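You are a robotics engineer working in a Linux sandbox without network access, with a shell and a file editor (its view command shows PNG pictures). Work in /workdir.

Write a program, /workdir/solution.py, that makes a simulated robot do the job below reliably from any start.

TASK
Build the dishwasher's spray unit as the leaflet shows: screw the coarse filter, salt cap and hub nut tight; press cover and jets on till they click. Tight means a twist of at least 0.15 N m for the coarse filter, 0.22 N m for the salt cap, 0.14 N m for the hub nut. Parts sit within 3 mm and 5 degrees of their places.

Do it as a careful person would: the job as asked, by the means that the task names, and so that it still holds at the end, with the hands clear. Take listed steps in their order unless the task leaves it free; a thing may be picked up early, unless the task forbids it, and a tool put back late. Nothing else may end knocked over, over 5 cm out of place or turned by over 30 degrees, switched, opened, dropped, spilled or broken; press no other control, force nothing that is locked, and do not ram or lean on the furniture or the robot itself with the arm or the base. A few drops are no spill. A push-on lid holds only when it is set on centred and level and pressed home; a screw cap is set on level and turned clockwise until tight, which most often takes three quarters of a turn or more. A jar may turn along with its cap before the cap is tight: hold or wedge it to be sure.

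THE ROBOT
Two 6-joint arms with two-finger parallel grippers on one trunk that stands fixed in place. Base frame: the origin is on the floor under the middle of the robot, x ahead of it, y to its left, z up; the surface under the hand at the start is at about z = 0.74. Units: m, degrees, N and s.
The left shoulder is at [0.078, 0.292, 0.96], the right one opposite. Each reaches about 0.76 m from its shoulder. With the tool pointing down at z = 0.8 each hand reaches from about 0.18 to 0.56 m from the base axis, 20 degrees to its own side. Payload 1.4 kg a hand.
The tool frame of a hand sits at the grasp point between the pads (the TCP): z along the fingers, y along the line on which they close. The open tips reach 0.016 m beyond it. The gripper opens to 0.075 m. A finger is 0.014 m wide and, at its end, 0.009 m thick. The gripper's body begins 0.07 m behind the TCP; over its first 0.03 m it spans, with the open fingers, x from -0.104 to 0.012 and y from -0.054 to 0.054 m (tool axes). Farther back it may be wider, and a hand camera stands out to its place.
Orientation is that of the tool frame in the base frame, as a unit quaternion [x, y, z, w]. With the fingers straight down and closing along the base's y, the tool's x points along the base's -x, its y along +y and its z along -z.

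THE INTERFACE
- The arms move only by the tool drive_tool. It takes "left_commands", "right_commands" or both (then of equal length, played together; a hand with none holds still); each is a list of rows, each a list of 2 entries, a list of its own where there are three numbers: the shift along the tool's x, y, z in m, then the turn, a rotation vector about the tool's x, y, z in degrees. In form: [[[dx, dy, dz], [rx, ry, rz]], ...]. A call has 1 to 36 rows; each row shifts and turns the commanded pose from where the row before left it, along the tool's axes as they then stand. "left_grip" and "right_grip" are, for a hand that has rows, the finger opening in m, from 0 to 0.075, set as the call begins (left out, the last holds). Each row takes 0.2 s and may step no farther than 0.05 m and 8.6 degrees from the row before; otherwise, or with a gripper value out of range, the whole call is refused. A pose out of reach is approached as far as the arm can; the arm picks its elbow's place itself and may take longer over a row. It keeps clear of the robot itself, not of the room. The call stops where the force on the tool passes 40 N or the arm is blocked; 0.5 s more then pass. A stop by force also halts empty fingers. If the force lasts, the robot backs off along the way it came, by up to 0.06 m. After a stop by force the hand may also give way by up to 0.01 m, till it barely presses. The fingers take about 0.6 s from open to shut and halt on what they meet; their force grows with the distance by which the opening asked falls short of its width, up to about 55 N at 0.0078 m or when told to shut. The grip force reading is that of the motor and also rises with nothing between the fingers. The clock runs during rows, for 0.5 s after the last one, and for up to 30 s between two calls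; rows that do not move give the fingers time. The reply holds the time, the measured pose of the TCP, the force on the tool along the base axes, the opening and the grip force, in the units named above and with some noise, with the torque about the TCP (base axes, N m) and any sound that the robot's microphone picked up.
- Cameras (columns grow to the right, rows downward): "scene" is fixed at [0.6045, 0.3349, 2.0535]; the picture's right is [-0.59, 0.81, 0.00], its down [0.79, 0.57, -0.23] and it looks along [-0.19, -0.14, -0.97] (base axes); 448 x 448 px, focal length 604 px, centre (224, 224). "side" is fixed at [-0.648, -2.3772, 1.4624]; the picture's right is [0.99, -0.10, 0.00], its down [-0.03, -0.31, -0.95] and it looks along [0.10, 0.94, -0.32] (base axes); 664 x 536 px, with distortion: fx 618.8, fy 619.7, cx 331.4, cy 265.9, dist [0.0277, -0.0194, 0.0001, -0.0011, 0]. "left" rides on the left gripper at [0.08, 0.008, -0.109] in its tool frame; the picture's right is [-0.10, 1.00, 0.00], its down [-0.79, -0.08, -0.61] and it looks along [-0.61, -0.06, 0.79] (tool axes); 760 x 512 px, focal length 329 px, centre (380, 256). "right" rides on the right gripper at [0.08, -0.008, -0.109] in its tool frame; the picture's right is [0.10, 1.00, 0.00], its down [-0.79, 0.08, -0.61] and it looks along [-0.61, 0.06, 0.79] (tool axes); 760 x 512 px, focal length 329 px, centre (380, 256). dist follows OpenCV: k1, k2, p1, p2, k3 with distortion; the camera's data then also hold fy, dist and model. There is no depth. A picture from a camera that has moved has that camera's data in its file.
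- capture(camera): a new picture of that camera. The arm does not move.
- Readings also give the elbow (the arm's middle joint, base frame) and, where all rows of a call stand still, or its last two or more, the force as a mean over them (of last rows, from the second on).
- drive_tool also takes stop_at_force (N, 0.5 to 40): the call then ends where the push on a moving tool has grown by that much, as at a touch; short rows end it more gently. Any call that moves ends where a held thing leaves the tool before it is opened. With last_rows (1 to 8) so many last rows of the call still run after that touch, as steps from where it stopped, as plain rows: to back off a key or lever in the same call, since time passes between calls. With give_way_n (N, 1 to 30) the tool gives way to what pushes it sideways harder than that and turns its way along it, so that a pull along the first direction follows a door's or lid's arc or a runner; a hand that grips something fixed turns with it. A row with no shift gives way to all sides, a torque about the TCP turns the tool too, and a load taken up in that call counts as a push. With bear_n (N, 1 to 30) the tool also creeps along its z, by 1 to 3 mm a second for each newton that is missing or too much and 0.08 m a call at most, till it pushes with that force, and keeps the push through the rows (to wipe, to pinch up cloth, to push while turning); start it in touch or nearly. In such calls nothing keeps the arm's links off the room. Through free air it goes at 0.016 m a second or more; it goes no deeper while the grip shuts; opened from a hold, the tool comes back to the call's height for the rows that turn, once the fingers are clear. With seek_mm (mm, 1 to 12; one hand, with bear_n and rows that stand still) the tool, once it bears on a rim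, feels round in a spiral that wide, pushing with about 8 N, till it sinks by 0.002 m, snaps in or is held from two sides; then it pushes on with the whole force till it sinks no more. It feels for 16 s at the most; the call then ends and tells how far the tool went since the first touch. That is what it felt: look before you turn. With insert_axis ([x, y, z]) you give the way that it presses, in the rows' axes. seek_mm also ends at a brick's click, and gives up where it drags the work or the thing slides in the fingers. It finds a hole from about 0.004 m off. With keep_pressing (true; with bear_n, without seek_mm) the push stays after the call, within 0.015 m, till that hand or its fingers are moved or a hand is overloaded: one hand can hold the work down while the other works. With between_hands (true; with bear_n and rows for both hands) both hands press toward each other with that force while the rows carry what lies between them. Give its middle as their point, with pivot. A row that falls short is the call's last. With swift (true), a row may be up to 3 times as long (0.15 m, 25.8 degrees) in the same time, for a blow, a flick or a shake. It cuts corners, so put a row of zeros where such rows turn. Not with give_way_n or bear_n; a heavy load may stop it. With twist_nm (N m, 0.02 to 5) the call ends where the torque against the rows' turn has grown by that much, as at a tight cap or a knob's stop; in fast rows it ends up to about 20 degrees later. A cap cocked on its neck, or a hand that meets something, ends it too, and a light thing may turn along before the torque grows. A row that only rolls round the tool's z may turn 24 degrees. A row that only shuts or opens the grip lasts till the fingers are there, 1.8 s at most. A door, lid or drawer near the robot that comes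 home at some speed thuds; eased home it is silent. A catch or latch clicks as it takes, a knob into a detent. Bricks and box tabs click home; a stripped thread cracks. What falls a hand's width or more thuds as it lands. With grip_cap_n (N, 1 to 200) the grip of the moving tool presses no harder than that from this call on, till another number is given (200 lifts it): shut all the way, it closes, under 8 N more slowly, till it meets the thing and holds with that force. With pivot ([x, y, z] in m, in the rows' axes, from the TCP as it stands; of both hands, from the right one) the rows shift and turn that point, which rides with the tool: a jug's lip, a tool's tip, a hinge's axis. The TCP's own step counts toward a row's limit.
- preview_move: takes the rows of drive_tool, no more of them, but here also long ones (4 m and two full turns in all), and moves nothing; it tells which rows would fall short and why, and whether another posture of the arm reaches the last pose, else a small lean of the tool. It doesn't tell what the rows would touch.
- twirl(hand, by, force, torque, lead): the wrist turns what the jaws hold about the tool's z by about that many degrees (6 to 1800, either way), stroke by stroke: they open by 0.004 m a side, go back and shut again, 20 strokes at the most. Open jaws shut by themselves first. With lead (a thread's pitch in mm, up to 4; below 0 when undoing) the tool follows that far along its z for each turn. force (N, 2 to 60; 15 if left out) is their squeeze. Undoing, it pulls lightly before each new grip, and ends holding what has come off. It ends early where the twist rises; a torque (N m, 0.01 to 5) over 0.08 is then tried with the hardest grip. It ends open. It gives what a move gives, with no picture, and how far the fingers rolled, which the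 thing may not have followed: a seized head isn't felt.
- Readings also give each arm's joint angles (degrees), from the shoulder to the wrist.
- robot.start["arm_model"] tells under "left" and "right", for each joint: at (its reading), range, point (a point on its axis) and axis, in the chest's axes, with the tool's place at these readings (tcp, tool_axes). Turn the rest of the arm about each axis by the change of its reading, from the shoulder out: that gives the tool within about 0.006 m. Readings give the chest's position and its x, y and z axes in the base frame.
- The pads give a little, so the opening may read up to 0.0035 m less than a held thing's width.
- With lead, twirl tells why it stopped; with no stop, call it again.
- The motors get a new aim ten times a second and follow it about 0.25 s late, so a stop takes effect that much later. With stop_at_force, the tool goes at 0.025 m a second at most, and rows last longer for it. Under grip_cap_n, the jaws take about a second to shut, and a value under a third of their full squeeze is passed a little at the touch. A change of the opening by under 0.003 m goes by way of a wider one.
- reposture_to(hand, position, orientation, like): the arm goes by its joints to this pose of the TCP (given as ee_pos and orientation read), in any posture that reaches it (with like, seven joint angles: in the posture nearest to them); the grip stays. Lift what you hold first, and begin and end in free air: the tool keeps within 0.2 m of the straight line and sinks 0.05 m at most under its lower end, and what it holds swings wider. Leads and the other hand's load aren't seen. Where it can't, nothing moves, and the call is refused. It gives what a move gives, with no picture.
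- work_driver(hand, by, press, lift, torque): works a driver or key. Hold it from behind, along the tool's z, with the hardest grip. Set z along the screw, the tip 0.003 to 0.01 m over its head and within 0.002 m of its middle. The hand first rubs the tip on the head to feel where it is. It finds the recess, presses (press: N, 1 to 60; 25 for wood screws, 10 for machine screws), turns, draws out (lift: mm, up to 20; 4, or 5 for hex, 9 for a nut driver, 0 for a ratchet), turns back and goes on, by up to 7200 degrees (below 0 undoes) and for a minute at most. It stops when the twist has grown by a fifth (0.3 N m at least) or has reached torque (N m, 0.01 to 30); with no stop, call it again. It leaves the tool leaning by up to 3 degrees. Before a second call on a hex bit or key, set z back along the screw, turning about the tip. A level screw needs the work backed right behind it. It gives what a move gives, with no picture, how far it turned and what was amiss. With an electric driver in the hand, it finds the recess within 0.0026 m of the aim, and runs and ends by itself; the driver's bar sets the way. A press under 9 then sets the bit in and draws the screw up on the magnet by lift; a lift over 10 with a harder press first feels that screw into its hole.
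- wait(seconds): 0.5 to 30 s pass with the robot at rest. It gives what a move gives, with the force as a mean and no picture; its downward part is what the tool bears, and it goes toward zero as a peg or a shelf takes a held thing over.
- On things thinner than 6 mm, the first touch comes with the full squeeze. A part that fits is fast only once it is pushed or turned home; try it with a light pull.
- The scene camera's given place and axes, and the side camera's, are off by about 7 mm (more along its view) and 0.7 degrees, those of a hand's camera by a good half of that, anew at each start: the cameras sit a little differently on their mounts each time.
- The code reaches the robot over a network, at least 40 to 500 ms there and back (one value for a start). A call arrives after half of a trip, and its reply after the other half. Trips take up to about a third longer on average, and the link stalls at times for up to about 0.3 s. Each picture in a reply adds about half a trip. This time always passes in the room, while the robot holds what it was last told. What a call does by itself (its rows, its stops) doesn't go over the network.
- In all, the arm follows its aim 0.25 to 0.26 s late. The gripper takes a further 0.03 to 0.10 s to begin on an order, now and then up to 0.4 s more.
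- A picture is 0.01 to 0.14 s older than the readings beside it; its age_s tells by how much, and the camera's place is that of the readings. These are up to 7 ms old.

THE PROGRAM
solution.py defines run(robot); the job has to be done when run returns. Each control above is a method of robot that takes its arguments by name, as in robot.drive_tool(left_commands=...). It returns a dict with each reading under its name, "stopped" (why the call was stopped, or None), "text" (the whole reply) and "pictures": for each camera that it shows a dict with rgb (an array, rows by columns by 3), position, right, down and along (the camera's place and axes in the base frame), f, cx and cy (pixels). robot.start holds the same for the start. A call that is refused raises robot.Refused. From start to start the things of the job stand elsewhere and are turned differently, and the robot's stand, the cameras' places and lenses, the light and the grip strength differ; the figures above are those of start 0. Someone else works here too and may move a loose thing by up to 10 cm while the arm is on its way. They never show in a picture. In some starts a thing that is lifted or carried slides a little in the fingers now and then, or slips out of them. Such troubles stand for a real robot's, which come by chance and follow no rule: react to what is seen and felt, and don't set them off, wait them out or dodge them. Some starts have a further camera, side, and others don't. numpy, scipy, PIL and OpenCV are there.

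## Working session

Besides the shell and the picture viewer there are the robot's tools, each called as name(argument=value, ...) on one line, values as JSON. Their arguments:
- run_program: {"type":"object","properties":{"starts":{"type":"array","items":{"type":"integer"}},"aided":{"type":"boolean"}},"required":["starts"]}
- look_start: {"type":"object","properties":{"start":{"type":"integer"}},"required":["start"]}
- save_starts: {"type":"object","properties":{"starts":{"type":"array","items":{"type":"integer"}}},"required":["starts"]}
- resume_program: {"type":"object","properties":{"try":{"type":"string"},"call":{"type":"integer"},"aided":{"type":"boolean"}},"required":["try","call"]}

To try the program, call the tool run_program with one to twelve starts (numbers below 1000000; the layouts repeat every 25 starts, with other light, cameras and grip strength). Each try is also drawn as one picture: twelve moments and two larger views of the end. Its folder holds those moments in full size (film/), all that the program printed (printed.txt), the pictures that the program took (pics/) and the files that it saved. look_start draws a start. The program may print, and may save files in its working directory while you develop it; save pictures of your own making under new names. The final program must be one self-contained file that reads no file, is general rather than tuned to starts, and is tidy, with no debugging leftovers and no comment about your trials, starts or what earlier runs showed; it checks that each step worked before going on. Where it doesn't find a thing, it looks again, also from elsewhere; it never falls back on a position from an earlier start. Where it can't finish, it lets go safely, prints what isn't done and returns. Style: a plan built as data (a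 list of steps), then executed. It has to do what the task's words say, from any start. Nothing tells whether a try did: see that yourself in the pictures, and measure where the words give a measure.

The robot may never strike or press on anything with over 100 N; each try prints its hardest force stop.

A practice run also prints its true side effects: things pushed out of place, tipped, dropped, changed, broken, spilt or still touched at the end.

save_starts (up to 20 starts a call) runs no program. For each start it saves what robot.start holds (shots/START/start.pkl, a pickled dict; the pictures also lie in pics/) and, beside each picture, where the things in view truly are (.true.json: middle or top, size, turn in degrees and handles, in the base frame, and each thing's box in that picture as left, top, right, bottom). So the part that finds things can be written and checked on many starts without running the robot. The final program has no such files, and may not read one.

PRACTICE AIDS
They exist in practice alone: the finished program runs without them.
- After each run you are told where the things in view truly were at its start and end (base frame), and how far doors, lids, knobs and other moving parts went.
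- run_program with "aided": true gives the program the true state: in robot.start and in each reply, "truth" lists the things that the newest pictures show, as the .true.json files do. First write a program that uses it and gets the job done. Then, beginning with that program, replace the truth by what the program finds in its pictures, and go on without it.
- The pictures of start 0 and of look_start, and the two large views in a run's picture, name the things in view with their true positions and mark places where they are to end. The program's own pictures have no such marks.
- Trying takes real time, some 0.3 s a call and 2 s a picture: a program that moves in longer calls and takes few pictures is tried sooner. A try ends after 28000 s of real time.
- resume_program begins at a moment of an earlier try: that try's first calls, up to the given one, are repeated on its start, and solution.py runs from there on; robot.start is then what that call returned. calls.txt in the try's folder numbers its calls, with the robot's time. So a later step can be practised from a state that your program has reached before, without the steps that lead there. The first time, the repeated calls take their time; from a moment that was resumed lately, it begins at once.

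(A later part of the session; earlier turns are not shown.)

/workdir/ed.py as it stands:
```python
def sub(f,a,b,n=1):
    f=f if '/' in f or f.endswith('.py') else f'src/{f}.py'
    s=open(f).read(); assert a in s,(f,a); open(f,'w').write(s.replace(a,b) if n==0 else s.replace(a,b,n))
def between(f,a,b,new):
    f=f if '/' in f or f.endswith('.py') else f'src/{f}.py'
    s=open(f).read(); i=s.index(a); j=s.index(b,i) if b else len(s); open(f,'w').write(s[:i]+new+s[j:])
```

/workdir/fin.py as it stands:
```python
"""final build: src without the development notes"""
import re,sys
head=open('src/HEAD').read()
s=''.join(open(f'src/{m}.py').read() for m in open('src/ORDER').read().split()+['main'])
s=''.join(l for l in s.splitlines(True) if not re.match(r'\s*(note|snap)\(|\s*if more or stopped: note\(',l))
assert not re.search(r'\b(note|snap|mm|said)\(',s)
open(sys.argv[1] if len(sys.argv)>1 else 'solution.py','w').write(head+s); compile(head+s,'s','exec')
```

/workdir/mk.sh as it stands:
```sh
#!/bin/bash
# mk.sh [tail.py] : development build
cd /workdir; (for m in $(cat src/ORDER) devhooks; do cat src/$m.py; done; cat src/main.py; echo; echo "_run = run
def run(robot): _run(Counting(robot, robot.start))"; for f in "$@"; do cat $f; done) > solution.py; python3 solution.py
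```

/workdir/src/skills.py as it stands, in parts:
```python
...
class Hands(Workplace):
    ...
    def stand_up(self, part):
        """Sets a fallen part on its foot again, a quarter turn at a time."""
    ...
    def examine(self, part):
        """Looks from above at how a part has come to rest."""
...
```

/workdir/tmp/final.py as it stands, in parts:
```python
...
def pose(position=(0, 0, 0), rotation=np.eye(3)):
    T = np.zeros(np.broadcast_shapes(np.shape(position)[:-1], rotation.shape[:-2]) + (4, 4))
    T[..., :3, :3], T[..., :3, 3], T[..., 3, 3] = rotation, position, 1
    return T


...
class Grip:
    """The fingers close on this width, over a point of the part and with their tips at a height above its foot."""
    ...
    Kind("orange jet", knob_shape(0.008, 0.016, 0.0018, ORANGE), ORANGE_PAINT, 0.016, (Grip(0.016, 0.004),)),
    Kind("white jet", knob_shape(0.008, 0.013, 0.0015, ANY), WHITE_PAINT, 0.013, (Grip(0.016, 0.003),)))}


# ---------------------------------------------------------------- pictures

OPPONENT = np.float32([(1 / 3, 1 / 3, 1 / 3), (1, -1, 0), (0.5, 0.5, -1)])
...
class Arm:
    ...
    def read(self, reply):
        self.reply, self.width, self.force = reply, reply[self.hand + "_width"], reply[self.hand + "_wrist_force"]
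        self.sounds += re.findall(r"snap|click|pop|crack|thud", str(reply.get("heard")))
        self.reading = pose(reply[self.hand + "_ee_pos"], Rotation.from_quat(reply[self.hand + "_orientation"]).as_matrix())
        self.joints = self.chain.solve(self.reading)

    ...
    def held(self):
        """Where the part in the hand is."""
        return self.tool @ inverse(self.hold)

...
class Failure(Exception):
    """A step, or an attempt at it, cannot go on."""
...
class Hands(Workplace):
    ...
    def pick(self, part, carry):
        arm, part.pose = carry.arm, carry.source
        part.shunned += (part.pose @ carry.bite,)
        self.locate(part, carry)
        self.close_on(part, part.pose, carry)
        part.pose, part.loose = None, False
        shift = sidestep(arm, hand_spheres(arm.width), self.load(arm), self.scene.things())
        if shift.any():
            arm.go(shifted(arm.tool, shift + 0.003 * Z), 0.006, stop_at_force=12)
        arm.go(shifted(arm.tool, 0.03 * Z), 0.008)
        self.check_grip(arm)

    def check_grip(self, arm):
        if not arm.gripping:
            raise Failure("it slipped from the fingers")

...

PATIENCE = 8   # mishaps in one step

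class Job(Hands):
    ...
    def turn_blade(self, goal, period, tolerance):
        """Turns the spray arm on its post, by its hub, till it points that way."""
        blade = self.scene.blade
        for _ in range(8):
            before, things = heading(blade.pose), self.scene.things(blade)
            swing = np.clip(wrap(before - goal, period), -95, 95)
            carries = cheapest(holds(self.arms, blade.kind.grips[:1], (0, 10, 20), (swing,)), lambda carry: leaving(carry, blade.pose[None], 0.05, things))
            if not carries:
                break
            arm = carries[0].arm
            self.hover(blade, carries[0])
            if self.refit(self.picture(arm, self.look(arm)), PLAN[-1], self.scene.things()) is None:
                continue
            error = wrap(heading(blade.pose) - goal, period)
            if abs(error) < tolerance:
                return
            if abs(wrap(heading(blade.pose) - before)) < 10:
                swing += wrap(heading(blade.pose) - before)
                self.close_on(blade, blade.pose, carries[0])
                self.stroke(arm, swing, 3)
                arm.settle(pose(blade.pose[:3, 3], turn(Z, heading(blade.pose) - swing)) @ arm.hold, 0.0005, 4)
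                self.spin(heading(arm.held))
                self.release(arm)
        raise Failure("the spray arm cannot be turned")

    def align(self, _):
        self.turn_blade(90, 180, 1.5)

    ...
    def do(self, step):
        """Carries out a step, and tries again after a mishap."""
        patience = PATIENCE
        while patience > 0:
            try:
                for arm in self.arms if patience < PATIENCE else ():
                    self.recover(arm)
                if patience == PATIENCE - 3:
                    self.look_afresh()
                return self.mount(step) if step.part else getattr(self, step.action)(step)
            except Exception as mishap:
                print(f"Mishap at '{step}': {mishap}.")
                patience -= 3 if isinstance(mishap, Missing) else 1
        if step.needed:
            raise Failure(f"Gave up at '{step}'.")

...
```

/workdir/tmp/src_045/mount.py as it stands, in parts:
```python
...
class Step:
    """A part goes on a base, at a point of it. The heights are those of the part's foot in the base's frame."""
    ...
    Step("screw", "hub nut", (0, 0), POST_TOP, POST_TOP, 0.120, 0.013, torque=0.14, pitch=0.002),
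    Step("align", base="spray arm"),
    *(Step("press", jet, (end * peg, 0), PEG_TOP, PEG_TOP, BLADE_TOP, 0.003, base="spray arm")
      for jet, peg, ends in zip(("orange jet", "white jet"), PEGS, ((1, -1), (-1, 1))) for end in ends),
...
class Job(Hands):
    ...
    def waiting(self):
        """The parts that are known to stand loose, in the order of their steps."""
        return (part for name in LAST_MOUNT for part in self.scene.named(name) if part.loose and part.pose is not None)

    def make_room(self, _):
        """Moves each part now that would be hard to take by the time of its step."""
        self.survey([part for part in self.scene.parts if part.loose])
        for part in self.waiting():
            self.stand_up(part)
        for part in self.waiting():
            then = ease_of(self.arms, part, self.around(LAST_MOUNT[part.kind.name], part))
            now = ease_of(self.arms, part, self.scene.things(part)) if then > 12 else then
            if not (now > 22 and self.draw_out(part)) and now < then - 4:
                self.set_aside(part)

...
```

```bash
cd /workdir && cat src/vision.py; cat src/devhooks.py; cat lint.py
```

```text
# ---------------------------------------------------------------- pictures

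OPPONENT = np.float32([(1 / 3, 1 / 3, 1 / 3), (1, -1, 0), (0.5, 0.5, -1)])


def spread(shift, degrees):
    """A covariance for a pose: shift in mm and turn in degrees, each as one number or one for each axis."""
    return np.diag(np.r_[np.ones(3) * shift / 1000, np.radians(np.ones(3) * degrees)] ** 2 + 1e-12)


def reframed(covariance, rotation):
    both = np.kron(np.eye(2), rotation)
    return both @ covariance @ both.T


def sample(image, pixels):
    flat = pixels.astype(np.float32).reshape(len(pixels), -1, 2)
    return cv2.remap(image, flat, None, cv2.INTER_LINEAR, borderMode=cv2.BORDER_REPLICATE).reshape(pixels.shape[:-1] + image.shape[2:])


def contrast(step, cue):
    """How well colour steps (inside minus outside) agree with the cues; with no cue, any step counts."""
    return np.where(cue.any(-1), np.sum(step * cue, -1), np.linalg.norm(step * (1, 1.3, 1.3), axis=-1))


def hidden(eye, points, things, margin=0.001):
    """Which points lie behind the things, given as pairs of shape and pose."""
    behind = np.zeros(len(points), bool)
    for shape, at in things:
        behind |= shape.hides(apply(inverse(at), eye), apply(inverse(at), points), margin)
    return behind


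@dataclass
class Fit:
    pose: np.ndarray
    information: np.ndarray = None
    share: float = 0.0
    count: int = 0
    kind: Kind = None   # the posture in which a part was fitted

    def good(self, share=0.6, count=12):
        return self.share >= share and self.count >= count


class Picture:
    """A hand camera's picture, white-balanced on the grey fingers, with that camera's pose and the pixels that they leave free."""

    def __init__(self, shot, camera, mount, width):
        self.f, self.centre, self.camera = shot["f"], np.array([shot["cx"], shot["cy"]]) - 0.5, mount
        hand = np.zeros(shot["rgb"].shape[:2], np.uint8)
        for side in (1, -1):
            beyond = np.array([(0.006, 0.026, -0.060), (0.006, 0.026, -0.085), (-0.06, 0.002, -0.085), (-0.06, 0.002, -0.04)])
            corners = np.vstack([finger_corners(width, side), (beyond + (0, width / 2, 0)) * (1, side, 1)])
            cv2.fillPoly(hand, [np.int32(self.project(corners) + 0.5)], 1)
        grey = np.median(shot["rgb"][:380][hand[:380] > 0], 0) + 1
        self.rgb = shot["rgb"].astype(np.float32) * np.float32(grey.mean() / grey)
        self.colour = self.rgb @ OPPONENT.T
        rail = self.project([(0.006, -0.07, -0.058), (0.006, 0.07, -0.058), (0.006, 0.07, -0.1), (0.006, -0.07, -0.1)])
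        cv2.fillPoly(hand, [np.int32(rail)], 1)
        self.free = cv2.dilate(hand, np.ones((7, 7), np.uint8)) == 0
        self.free[:2] = self.free[430:] = self.free[:, :2] = self.free[:, -2:] = False
        self.camera = camera

    def project(self, points):
        local = apply(inverse(self.camera), points)
        return local[..., :2] / np.maximum(local[..., 2:], 0.005) * self.f + self.centre

    def shows(self, pixels):
        whole = np.clip(pixels + 0.5, 0, np.array(self.free.shape[::-1]) - 1).astype(int)
        return self.free[whole[..., 1], whole[..., 0]]

    def screens(self, shape, at, others):
        """Those of the other things that may stand between the camera and this one."""
        def cone(shape, at):
            ray = apply(at, shape.bounds.mean(0)) - self.camera[:3, 3]
            sine = np.linalg.norm(np.ptp(shape.bounds, axis=0)) / 2 / np.linalg.norm(ray)
            return unit(ray), np.arcsin(sine) if sine < 1 else np.pi
        ray, half = cone(shape, at)
        return [other for other in others if np.arccos(min(1, cone(*other)[0] @ ray)) < half + cone(*other)[1] + 0.05]

    def edges(self, shape, at, others=(), masked=True):
        """The shape's edge points that should show: their indices, places, pixels and outward normals in the picture."""
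        eye = apply(inverse(at), self.camera[:3, 3])
        local, out, seen = shape.outline(eye)
        seen &= ~shape.hides(eye, local + 0.0008 * out + 0.002 * unit(eye - local))
        points = apply(at, local)
        pixels = self.project(points)
        if masked:
            seen &= self.shows(pixels)
        seen[seen] = ~hidden(self.camera[:3, 3], points[seen], others)
        index = np.flatnonzero(seen)
        along = unit(self.project(apply(at, local[index] + 1e-4 * shape.edges[index, 3:6])) - pixels[index])
        normals = along[:, ::-1] * (-1, 1)
        outward = self.project(apply(at, local[index] + 1e-4 * out[index])) - pixels[index]
        return index, points[index], pixels[index], normals * np.sign(np.sum(normals * outward, 1, keepdims=True))

    def probe(self, pixels, normals, offsets):
        """The colours across each edge point at these offsets, averaged a little along the edge."""
        along = normals[:, ::-1] * (-1, 1)
        line = pixels[:, None] + offsets[:, None] * normals[:, None]
        return sum(sample(self.colour, line + step * along[:, None]) for step in (-1.2, 0, 1.2)) / 3

    def sweep(self, shape, at, reach, others=(), masked=True):
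        """Slides the shape's outline over the picture, up to reach pixels: the best score and its shift."""
        index, _, pixels, normals = self.edges(shape, at, others, masked)
        if len(index) < 8:
            return 0.0, np.zeros(2)
        keep = slice(None, None, 1 + len(index) // 110)
        pixels, normals, cues = pixels[keep], normals[keep], shape.edges[index[keep], 14:]
        steps = np.linspace(-reach, reach, 2 * min(15, int(reach / 1.5 + 0.99)) + 1)
        shifts = np.stack(np.meshgrid(steps, steps), -1).reshape(-1, 2)
        gap = max(1.8, reach / 15)
        moved = pixels[:, None] + shifts
        step = sample(self.colour, moved - gap * normals[:, None]) - sample(self.colour, moved + gap * normals[:, None])
        strength = np.maximum(contrast(step, cues[:, None]), 0)
        score = np.mean(strength / (strength + 25) * (self.shows(moved) if masked else 1), 0)
        best = np.argmax(score * (1 - 0.1 * np.sum(shifts ** 2, 1) / max(reach, 1) ** 2))
        return score[best], shifts[best]

    def fit(self, shape, start, covariance, others=(), reach=0.0, masked=True, guess=None):
        """The pose near start (known to within covariance) at which the shape's edges lie on the picture's."""
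        at, stiffness, bias = start if guess is None else guess, np.linalg.inv(covariance), 0.0
        prior = np.block([[stiffness, np.zeros((6, 1))], [np.zeros((1, 6)), 1 / 0.25 ** 2]])
        others = self.screens(shape, at, others)
        shift = self.sweep(shape, at, reach, others, masked)[1] if reach else np.zeros(2)
        for span in (7, 5, 4, 3, 2.5, 2, 2) if reach else (4, 3, 2.5, 2, 2):
            index, points, pixels, normals = self.edges(shape, at, others, masked)
            if len(index) < 6:
                return Fit(start)
            offsets = np.arange(-span - 1.5, span + 1.6, 0.5)
            colours = self.probe(pixels + shift, normals, offsets)
            strength = contrast(colours[:, :-4] - colours[:, 4:], shape.edges[index, None, 14:])
            before, middle, after = strength[:, :-2], strength[:, 1:-1], strength[:, 2:]
            peaks = np.where((middle >= before) & (middle > after), np.maximum(middle, 0), 0)
            best = np.arange(len(index)), np.argmax(np.sqrt(peaks) * np.exp(-(offsets[3:-3] / span) ** 2), 1)
            fine = 0.25 * (before[best] - after[best]) / (before[best] - 2 * middle[best] + after[best] - 1e-6)
            gaps = offsets[3:-3][best[1]] + np.clip(fine, -0.25, 0.25) + normals @ shift - bias
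            clear = np.clip((peaks[best] - 4) / 16, 0, 1)

            local = apply(inverse(self.camera), points)
            slope = np.c_[normals, -np.sum(normals * local[:, :2], 1) / local[:, 2]] * self.f / local[:, 2:] @ self.camera[:3, :3].T
            jacobian = np.c_[slope, np.cross(points - at[:3, 3], slope), np.ones(len(index))]
            misses, error = gaps - normals @ shift, np.r_[difference(at, start), bias]
            for _ in range(3):
                weights = clear / (1 + (misses / (0.35 * span)) ** 2) ** 2 / 0.7 ** 2
                normal = jacobian.T @ (weights[:, None] * jacobian)
                step = np.linalg.solve(normal + prior, jacobian.T @ (weights * gaps) - prior @ error)
                misses = gaps - jacobian @ step
            at, bias, shift = nudged(at, step[:6]), bias + step[6], np.zeros(2)
        hits = (np.abs(misses) < 1.0) & (clear > 0.15)
        information = normal[:6, :6] - np.outer(normal[:6, 6], normal[:6, 6]) / (normal[6, 6] + prior[6, 6])
        return Fit(at, information, hits.mean(), int(hits.sum()))

    def plan(self, height, low, high, cell, others=(), steep=0.45):
        """This picture's colours as seen from straight above on a level plane, where they are valid, and their places."""
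        xs, ys = (np.arange(a, b, cell) for a, b in zip(low, high))
        points = np.stack([*np.meshgrid(xs, ys, indexing="ij"), np.full((len(xs), len(ys)), height)], -1)
        pixels = self.project(points)
        valid = self.shows(pixels) & (unit(self.camera[:3, 3] - points)[..., 2] > steep)
        valid[valid] = ~hidden(self.camera[:3, 3], points[valid], others)
        return sample(cv2.blur(self.colour, (2, 2)), pixels + 0.5), valid, points


def ring_mean(image, valid, inner, outer, cell):
    """The mean of a plan view over a ring around each cell, and the share of that ring that is valid."""
    size = int(outer / cell + 1)
    radius = np.hypot(*np.mgrid[-size:size + 1, -size:size + 1]) * cell
    kernel = np.float32(np.clip((outer - radius) / cell + 0.5, 0, 1) * (np.clip((radius - inner) / cell + 0.5, 0, 1) if inner else 1))
    total, share = (cv2.filter2D(np.float32(a), -1, kernel / kernel.sum(), borderType=cv2.BORDER_CONSTANT) for a in (image * valid, valid))
    return total / np.maximum(share, 0.05), share


def peaks_of(score, least, apart, most):
    """The cells of the highest peaks of a score, apart cells from each other."""
    score, found = score.copy(), []
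    while len(found) < most and score.max() > least:
        i, j = np.unravel_index(np.argmax(score), score.shape)
        found.append((i, j))
        score[max(0, i - apart):i + apart + 1, max(0, j - apart):j + apart + 1] = least
    return found


def find_tub(picture):
    """Looks for the salt neck, a light ring with dark inside and around it, and turns the tub's outline about it."""
    cell, fits = 0.002, []
    colour, valid, points = picture.plan(NECK_TOP, (-0.3, -0.7), (0.4, 0.7), cell)
    light = np.log(colour[..., 0] + 10)
    (inside, _), (ring, seen), (around, _) = (ring_mean(light, valid, *band, cell) for band in ((0, 0.012), (0.016, 0.020), (0.025, 0.031)))
    for i, j in peaks_of((ring - np.maximum(inside, around)) * (seen > 0.6), 0.12, 10, 3):
        starts = [pose(points[i, j] - turn(Z, angle) @ (*NECK, NECK_TOP), turn(Z, angle)) for angle in range(-80, 81, 4)]
        scores = np.array([[picture.sweep(TUB, at, 9)[0] * len(picture.edges(TUB, at)[0]) ** 0.5] for at in starts])
        for k, _ in peaks_of(scores, 0, 1, 3):
            fit = picture.fit(TUB, starts[k], spread(10, 3), reach=10)
            fits.append(picture.fit(TUB, starts[k], spread(10, 3), reach=4, guess=fit.pose))
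            if fits[-1].good(0.86, 150):
                return fits[-1]
    return Fit(pose())


def find_fingers(picture, width, depths):
    """Where the tool lies in a picture whose camera stands at its supposed mount."""
    shape, view = fingers_shape(width), picture.camera[:3, 2]
    starts = sorted((pose(depth * view) for depth in depths), key=lambda at: -picture.sweep(shape, at, 30, masked=False)[0])
    fits = [picture.fit(shape, pose(), spread(4, 0.3), reach=30, masked=False, guess=start) for start in starts[:3]]
    fits = [picture.fit(shape, pose(), spread(4, 0.3), reach=4, masked=False, guess=fit.pose) for fit in fits]
    return max(fits, key=lambda fit: fit.count)


def likeness(picture, colour, points, paint):
    """From 0 to 1, how well a plan view matches a paint; white must also outshine the bench around it. Also which cells have the bench behind them."""
    light, eye = colour[..., 0], picture.camera[:3, 3]
    backed = eye[0] + (points[..., 0] - eye[0]) * eye[2] / (eye[2] - points[..., 2]) > BENCH_EDGE
    match = np.clip(1.6 - np.linalg.norm(colour[..., 1:] / (3 * light[..., None] + 10) - paint[:2], axis=-1) / paint[2], 0, 1)
    if paint is WHITE_PAINT and backed.any():
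        ground = np.where(backed, light, np.median(light[backed]))
        match *= np.clip(5 * light / (cv2.medianBlur(np.uint8(np.minimum(ground, 255)), 35) + 1.0) - 5.1, 0, 1)
    return match, backed


@lru_cache(maxsize=None)
def stencil(kind, angle, cell):
    """A filter that weighs a part's top view against a band around it."""
    size = int(kind.radius / cell) + 6
    grid = np.stack([*np.mgrid[-size:size + 1, -size:size + 1] * cell, np.zeros((2 * size + 1,) * 2)], -1)
    inside = np.uint8(kind.shape.hides(100 * Z, grid.reshape(-1, 3) @ turn(Z, angle)).reshape(grid.shape[:2]))
    away = cv2.distanceTransform(1 - inside, cv2.DIST_L2, 3)
    band = (away > 1.5) & (away < 5)
    return np.float32(inside / inside.sum() - band / band.sum())


def candidates(picture, kind, level, area, others):
    """The poses within an area, standing at that level, at which the picture has a patch of a part's colour and form."""
    cell = 0.002 if kind.radius < 0.05 else 0.004
    colour, valid, points = picture.plan(level + kind.face, *area, cell, others)
    match = np.float32((likeness(picture, colour, points, kind.paint)[0] - 0.5) * valid)
    angles = np.arange(0, kind.period or 1, 5 if kind.radius > 0.12 else 10)
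    scores = np.array([cv2.filter2D(match, -1, stencil(kind, angle, cell), borderType=cv2.BORDER_CONSTANT) for angle in angles])
    for i, j in peaks_of(scores.max(0) * (points[..., 0] > BENCH_EDGE), 0.33, int(kind.radius / cell), 30 if kind.paint is WHITE_PAINT else 5):
        starts = [pose(points[i, j] - kind.face * Z, turn(Z, angle)) for angle in angles[scores[:, i, j] > 0.9 * scores[:, i, j].max()]]
        near = picture.screens(kind.shape, starts[0], others)
        yield max(starts, key=lambda at: picture.sweep(kind.shape, at, 4, near)[0]) if kind.period else starts[0]


def painted(picture, kind, at, others):
    """Whether a part's visible top has its colour; a white one must be lighter than the bench on all sides."""
    reach = np.ones(2) * max(kind.radius, 0.036)
    colour, valid, points = picture.plan(at[2, 3] + kind.face, at[:2, 3] - reach, at[:2, 3] + reach, 0.002, others, 0.2)
    match, backed = (values[valid] for values in likeness(picture, colour, points, kind.paint))
    colour, points = colour[valid], apply(inverse(at), points[valid]) * (1, 1, 0)
    top = kind.shape.hides(100 * Z, points, -0.001)
    if not top.any() or match[top].mean() < 0.5:
        return False
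    if kind.paint is WHITE_PAINT:
        band, sector = backed & (np.abs(np.hypot(*points.T[:2]) - kind.radius - 0.005) < 0.003), angle_about(Z, X, points) // 45
        return all(np.median(colour[band & (sector == k), 0]) < 0.93 * np.median(colour[top, 0]) for k in np.unique(sector[band]))
    return True


def marked(picture, kind, at):
    """How many times lighter one ring of a part's mark is than the other; out of sight, a figure between a mark and none."""
    out, at = turned(turn(Z, np.arange(0.0, 360, 10)), X), at @ stance(KINDS[kind.name], kind.tipped)
    dark, light = (apply(at, radius * out + height * Z) for radius, height in MARKS[kind.name][:2])
    normals = (out if kind.name == CUP else -Z) @ at[:3, :3].T
    seen = (normals @ unit(picture.camera[:3, 3] - at[:3, 3]) > 0.33) & picture.shows(picture.project(dark)) & picture.shows(picture.project(light))
    if seen.sum() < 6:
        return 1.5
    dark, light = (np.median(sample(picture.rgb, picture.project(ring[seen]))[:, MARKS[kind.name][2]]) + 5 for ring in (dark, light))
    return light / dark


def right_way_round(picture, fit):
    """The fit with the part's ends swapped if its mark says so."""
    kind, at = end_over_end(fit.kind, fit.pose)
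    return replace(fit, kind=kind, pose=at) if marked(picture, kind, at) > 1.1 * marked(picture, fit.kind, fit.pose) else fit


def fitted(picture, kind, at, others):
    """The fit of a part that stands at about that pose."""
    doubt = spread((8, 8, 1.5 * (kind.radius > 0.05)), (0, 0, 8 * bool(kind.period)))
    fit = picture.fit(kind.shape, at, doubt, others, reach=9)
    return replace(picture.fit(kind.shape, at, doubt, others, reach=3, guess=fit.pose) if kind.period else fit, kind=kind)


def likeliest(picture, fit, others):
    """The best of a fit and those of the same part in its other postures."""
    upright, *fallen_over = POSTURES[fit.kind.name]
    guesses = [(kind, fit.pose @ pose(rotation=turn(Z, angle))) for kind in fallen_over[:1] for angle in np.arange(-75.0, 90, 25)]
    rivals = [fitted(picture, kind, at, others) for kind, at in guesses + [(upright, fit.pose)] * bool(fit.kind.period and fit.kind.tipped)]
    small = np.linalg.norm(picture.camera[:3, 3] - fit.pose[:3, 3]) > 27 * upright.radius
    fit = max([fit] + rivals, key=lambda other: other.share + 0.04 * (other is fit) + (0.3 if small else 0.04) * (other.kind.tipped % 180 == 0))
    return right_way_round(picture, fit) if fit.kind.name in MARKS else fit


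# ---------------------------------------------------------------- development only
import os, pickle, time
np.set_printoptions(precision=2, suppress=True, linewidth=200)
_dev = {"calls": 0, "out": None, "t": 0}
def note(*a):
    if _dev["out"] is None: _dev["out"] = open("notes.txt", "w")
    _dev["out"].write(f"[{_dev['calls']} {_dev['t']:.0f}s] " + " ".join(map(str, a)) + "\n"); _dev["out"].flush()
def mm(T, B=None):
    return np.round(difference(T, pose() if B is None else B) * ([1000] * 3 + [57.3] * 3), 1)
class Counting:
    def __init__(self, robot, start): self._r, self.start, self.Refused = robot, start, robot.Refused
    def __getattr__(self, name):
        def call(**k):
            _dev["calls"] += 1
            r = getattr(self._r, name)(**k); _dev["t"] = r.get("time_s", _dev["t"]); _dev["last"] = r
            if r.get("stopped") and "as much as" not in r["stopped"] and "amount asked" not in r["stopped"]: note("STOP", r["stopped"])
            return r
        return call
def checkpoint(w, tag):
    st = dict(start=w.robot.start, calls=_dev["calls"], tag=tag, place=w.calibration.place, parts=[{k: v for k, v in vars(p).items() if k != "kind"} for p in w.scene.parts],
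              arms=[dict(errors=a.errors, leaning=a.leaning, mount_offsets=a.mount_offsets, hold=a.hold, parked=a.parked, grip=vars(a.grip) if hasattr(a,"grip") else None) for a in w.arms],
              held=[w.scene.parts.index(a.part) if a.part else None for a in w.arms], sightings=[w.calibration.sightings[a] for a in w.arms])
    st["start"] = {k: ({n: {q: u for q, u in p.items() if q != "rgb"} for n, p in v.items()} if k == "pictures" else v) for k, v in st["start"].items()}
    pickle.dump(st, open(f"state_{_dev['calls']:04d}.pkl", "wb")); note("checkpoint", tag)
def begin(robot, cls):
    """-> workplace, tag of the checkpoint resumed from (None for a fresh start)"""
    if robot.start["time_s"] < 0.01: return cls(Counting(robot, robot.start)), None
    st = pickle.load(open(open("/workdir/tmp/resume.txt").read().strip(), "rb")); _dev["calls"] = st["calls"]
    w = cls(Counting(robot, st["start"])); w.calibration.place = st["place"]; w.scene.fixed[3] = TRUNK, inverse(w.calibration.tub)
    for p, d in zip(w.scene.parts, st["parts"]): vars(p).update(d)
    for a, d, h, s in zip(w.arms, st["arms"], st["held"], st["sightings"]):
        vars(a).update(d); a.grip = d.get("grip") and Grip(**d["grip"]); a.calibrate(a.errors, w.calibration.tub); a.part = None if h is None else w.scene.parts[h]; w.calibration.sightings[a] = s
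    r = w.robot.wait(seconds=0.5)
    for a in w.arms: a.read(r)
    return w, st["tag"]
def snap(name, picture, items, z=2, box=(180, 60, 580, 380)):
    im = cv2.resize(np.clip(picture.rgb[:, :, ::-1], 0, 255).astype('uint8'), None, fx=z, fy=z, interpolation=cv2.INTER_CUBIC)
    for k, (shape, at) in enumerate(items):
        for u in picture.edges(shape, at, [o for o in items if o[1] is not at])[2]: cv2.circle(im, np.int32(((u + .5) * z - .5) * 16), 12, [(0, 255, 0), (255, 0, 255), (0, 255, 255)][k % 3], -1, cv2.LINE_AA, 4)
    cv2.imwrite(f"v{_dev['calls']:04d}_{name}.jpg", im[box[1] * z:box[3] * z, box[0] * z:box[2] * z], [1, 90])
def said(r):
    return [l[:150] for l in r["text"].splitlines() if not l.startswith(("left", "right", "chest", "time_s", "head pan"))]
_look = Workplace.look
def _logged(self, arm, *a, **k):
    shot = _look(self, arm, *a, **k)
    pickle.dump(dict(shot={n: v for n, v in shot.items() if n != "rgb"}, camera=arm.tool @ arm.mount(), mount=arm.mount(), width=arm.width, tub=self.calibration.tub, hand=arm.hand, errors=[a.errors for a in self.arms], placed=[(MOUNTS.index(s), self.scene.parts.index(p)) for s, p in self.placed.items() if p in self.scene.parts], sum=int(shot["rgb"].sum()),
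                     poses=[p.pose for p in self.scene.parts], loose=[p.loose for p in self.scene.parts], held=self.scene.parts.index(arm.part) if arm.part else None, hold=arm.hold), open(f"look_{_dev['calls']:04d}.pkl", "wb"))
    return shot
Workplace.look = _logged
import ast,sys,re,builtins
src=open(sys.argv[1]).read(); t=ast.parse(src)
words=re.findall(r'\w+',src)
from collections import Counter
C=Counter(words)
top=set(dir(builtins))
for n in ast.walk(t):
    if isinstance(n,(ast.FunctionDef,ast.ClassDef)):
        top.add(n.name)
        if C[n.name]<2 and not n.name.startswith('__') and n.name!='run': print('unused def',n.name)
    if isinstance(n,ast.Name) and isinstance(n.ctx,ast.Store):
        top.add(n.id)
        if C[n.id]<2: print('unused name',n.id,n.lineno)
    if isinstance(n,ast.arg): top.add(n.arg)
    if isinstance(n,ast.ExceptHandler) and n.name: top.add(n.name)
    if isinstance(n,ast.alias):
        top.add(n.asname or n.name)
        if C[n.asname or n.name]<2: print('unused import',n.name)
    if isinstance(n,ast.Attribute) and isinstance(n.ctx,ast.Store) and C[n.attr]<2: print('unused attr',n.attr)
for n in ast.walk(t):
    if isinstance(n,ast.Name) and isinstance(n.ctx,ast.Load) and n.id not in top: print('undefined',n.id,n.lineno)
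    if isinstance(n,ast.FunctionDef):
        st={m.id for m in ast.walk(n) if isinstance(m,ast.Name) and isinstance(m.ctx,ast.Store)}|{a.arg for a in n.args.args}; ld={m.id for m in ast.walk(n) if isinstance(m,ast.Name) and isinstance(m.ctx,ast.Load)}
        u=st-ld-{'_','self'}
        if u: print('unused in',n.name,u)
print('longest line',max(map(len,src.splitlines())),sum(len(l)>150 for l in src.splitlines()))
```

```bash
cd /workdir && cat > tmp/e1.py <<'EOF'
from ed import *
sub('mount','PATIENCE = 8   # mishaps in one step','PATIENCE = 12   # mishaps in one step')
sub('mount','if patience == PATIENCE - 3:','if patience in (PATIENCE - 3, PATIENCE - 9):')
sub('mount','''        for part in self.waiting():
            self.stand_up(part)
''','''        for part in self.waiting():
            if part.upset:
                self.examine(part)
            self.stand_up(part)
''')
sub('mount','''till it points that way."""
        blade = self.scene.blade
        for _ in range(8):''','''till it points that way. The tolerance grows with each try."""
        blade = self.scene.blade
        for tries in range(8):''')
sub('mount','if abs(error) < tolerance:','if abs(error) < tolerance + 0.15 * tries:')
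sub('mount','self.turn_blade(90, 180, 1.5)','self.turn_blade(90, 180, 0.75)')
sub('skills','''            self.check_grip(arm)
            if not there:
                raise Failure("the cup is held up")
''','''            self.check_grip(arm)
            part.pose = pose(arm.held[:3, 3] * (1, 1, 0))
            if not there:
                raise Failure("the cup is held up")
''')
sub('parts','''Grip(0.016, 0.003),)))}



''','''Grip(0.016, 0.003),)))}


''')
EOF
python3 -c "exec(open('tmp/e1.py').read())" && python3 fin.py tmp/final.py && python3 lint.py tmp/final.py && wc tmp/final.py && python3 tmp/final.py && grep -n "there = \|stopped = \|before" tmp/final.py | head -40
```

```text
longest line 166 10
  2275  14855 120767 tmp/final.py
4:tub as a target, calibrate both arms. Each part is looked at before it is gripped, in the hand, and in
607:            before, middle, after = strength[:, :-2], strength[:, 1:-1], strength[:, 2:]
608:            peaks = np.where((middle >= before) & (middle > after), np.maximum(middle, 0), 0)
610:            fine = 0.25 * (before[best] - after[best]) / (before[best] - 2 * middle[best] + after[best] - 1e-6)
860:            before = self.reading
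862:            if np.abs(difference(self.reading, before)[:3]).max() < 0.00025:
966:        stopped = self.go(shifted(self.tool, -(depth + force / (0.8 * STIFFNESS)) * Z), 0.004, stop_at_force=force)
988:            stopped = self.follow(self.line(self.tool, nudged(self.tool, gain * difference(goal, self.tool)), 0.005), play=PLAY / 2)
998:            before = self.miss(goal)
999:            stopped = self.go(goal, pace, grip, stop_at_force=force + more)
1002:            stalls += self.miss(goal) > before - 0.001
1154:HOVER = 0.07        # from where a part is looked at before it is gripped
1590:    for before, costs in zip(worst, worst[1:]):
1591:        options = np.array([np.roll(before, step) + 0.2 * abs(step) for step in (-1, 0, 1)])
1652:        """Brings the hand to just before a part, as wide open as there is room for."""
1658:        """Looks at a loose part and its neighbours from near by, and leaves the hand before it."""
1659:        arm, view, before = carry.arm, None, part.pose
1664:        fit = self.scene.recognise(picture, part, part.kind, before, 0.25)[0]
1668:        found = fit and (fit.pose if part.kind.period else pose(fit.pose[:3, 3], before[:3, :3]))
1669:        if not fit or fit.kind is not part.kind or not serves(carry, before, found):
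1734:            stopped = arm.push(height, force)
1795:            there = arm.approach(goal, 0.005, 10, 0.001)
1880:        gone = [other for before in earlier for other in self.scene.named(before.part)]
1915:            carry, before = self.steadying(step, arm), heading(self.scene.blade.pose)
1919:                if seen is not None and abs(wrap(heading(self.scene.blade.pose) - before)) < 6:
2028:            before = gap()
2029:            arm.push(max(before, 0), force)
2031:            if gap() < (0.002 if step.action == "lay" else step.slack) or before - gap() < 0.001 and gap() < step.slack:
2033:            if before - gap() < 0.001 and not self.feel(arm, shifted(seat, (gap() - 0.006) * Z) @ arm.hold):
2046:        before, angles = heading(arm.tool), np.linspace(0, degrees, int(abs(degrees) / pace) + 2)[1:]
2048:        stopped = arm.follow(arm.aim(shifted(tools, -np.minimum(0.002 * np.arange(1, len(angles) + 1), bear)[:, None] * Z)), **options)
2050:        return (before - heading(arm.tool) + 20) % 360 - 20, bool(stopped)
2192:            before, things = heading(blade.pose), self.scene.things(blade)
2193:            swing = np.clip(wrap(before - goal, period), -95, 95)
2204:            if abs(wrap(heading(blade.pose) - before)) < 10:
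2205:                swing += wrap(heading(blade.pose) - before)
```

```bash
cd /workdir && cat > tmp/e2.py <<'EOF'
from ed import *
sub('mount','''    Step("align", base="spray arm"),
''','''    Step("align", base="spray arm", needed=False),
''',0)
EOF
python3 -c "exec(open('tmp/e2.py').read())" && sed -n 26,48p src/mount.py && ./mk.sh && cp -r src tmp/src_046 && df -h . | tail -1
```

```text
    Step("look_over", base="the bench"),
    Step("lay", "drain valve", DRAIN, FLOOR, FLOOR, 0.041, 0.006),
    Step("press", "pump cover", DRAIN, 0.063, 0.063, 0.055, 0.004),
    Step("lay", "mesh plate", (0, 0.050), POST_TOP, SHOULDER, DECK, 0.0035, yaws=(-90,)),
    Step("make_room", base="on the bench", needed=False),
    Step("lay", "fine filter", SUMP, 0.079, 0.079, 0.020, 0.012),
    Step("screw", "coarse filter", SUMP, 0.086, 0.086, 0.0455, 0.007, torque=0.15, pitch=0.004),
    Step("lay", "salt seal", NECK, NECK_TOP, NECK_TOP, DECK, 0.012),
    Step("screw", "salt cap", NECK, NECK_TOP, NECK_TOP, 0.080, 0.011, torque=0.22, pitch=0.003),
    Step("lay", "bearing washer", (0, 0), POST_TOP, POST_TOP, SHOULDER, 0.010),
    Step("lay", "spray arm", (0, 0), POST_TOP, POST_TOP, 0.104, 0.008, yaws=(90, -90)),
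    Step("screw", "hub nut", (0, 0), POST_TOP, POST_TOP, 0.120, 0.013, torque=0.14, pitch=0.002),
    Step("align", base="spray arm", needed=False),
    *(Step("press", jet, (end * peg, 0), PEG_TOP, PEG_TOP, BLADE_TOP, 0.003, base="spray arm")
      for jet, peg, ends in zip(("orange jet", "white jet"), PEGS, ((1, -1), (-1, 1))) for end in ends),
    Step("align", base="spray arm", needed=False),
    Step("check", base="spray arm"),
    Step("align", base="spray arm")]   # putting a jet back turns the spray arm again
MOUNTS = [step for step in PLAN if step.part]
LAST_MOUNT = {step.part: step for step in MOUNTS}


# ---------------------------------------------------------------- mounting
/dev/vda        252G  5.7G   76G   7% /
```

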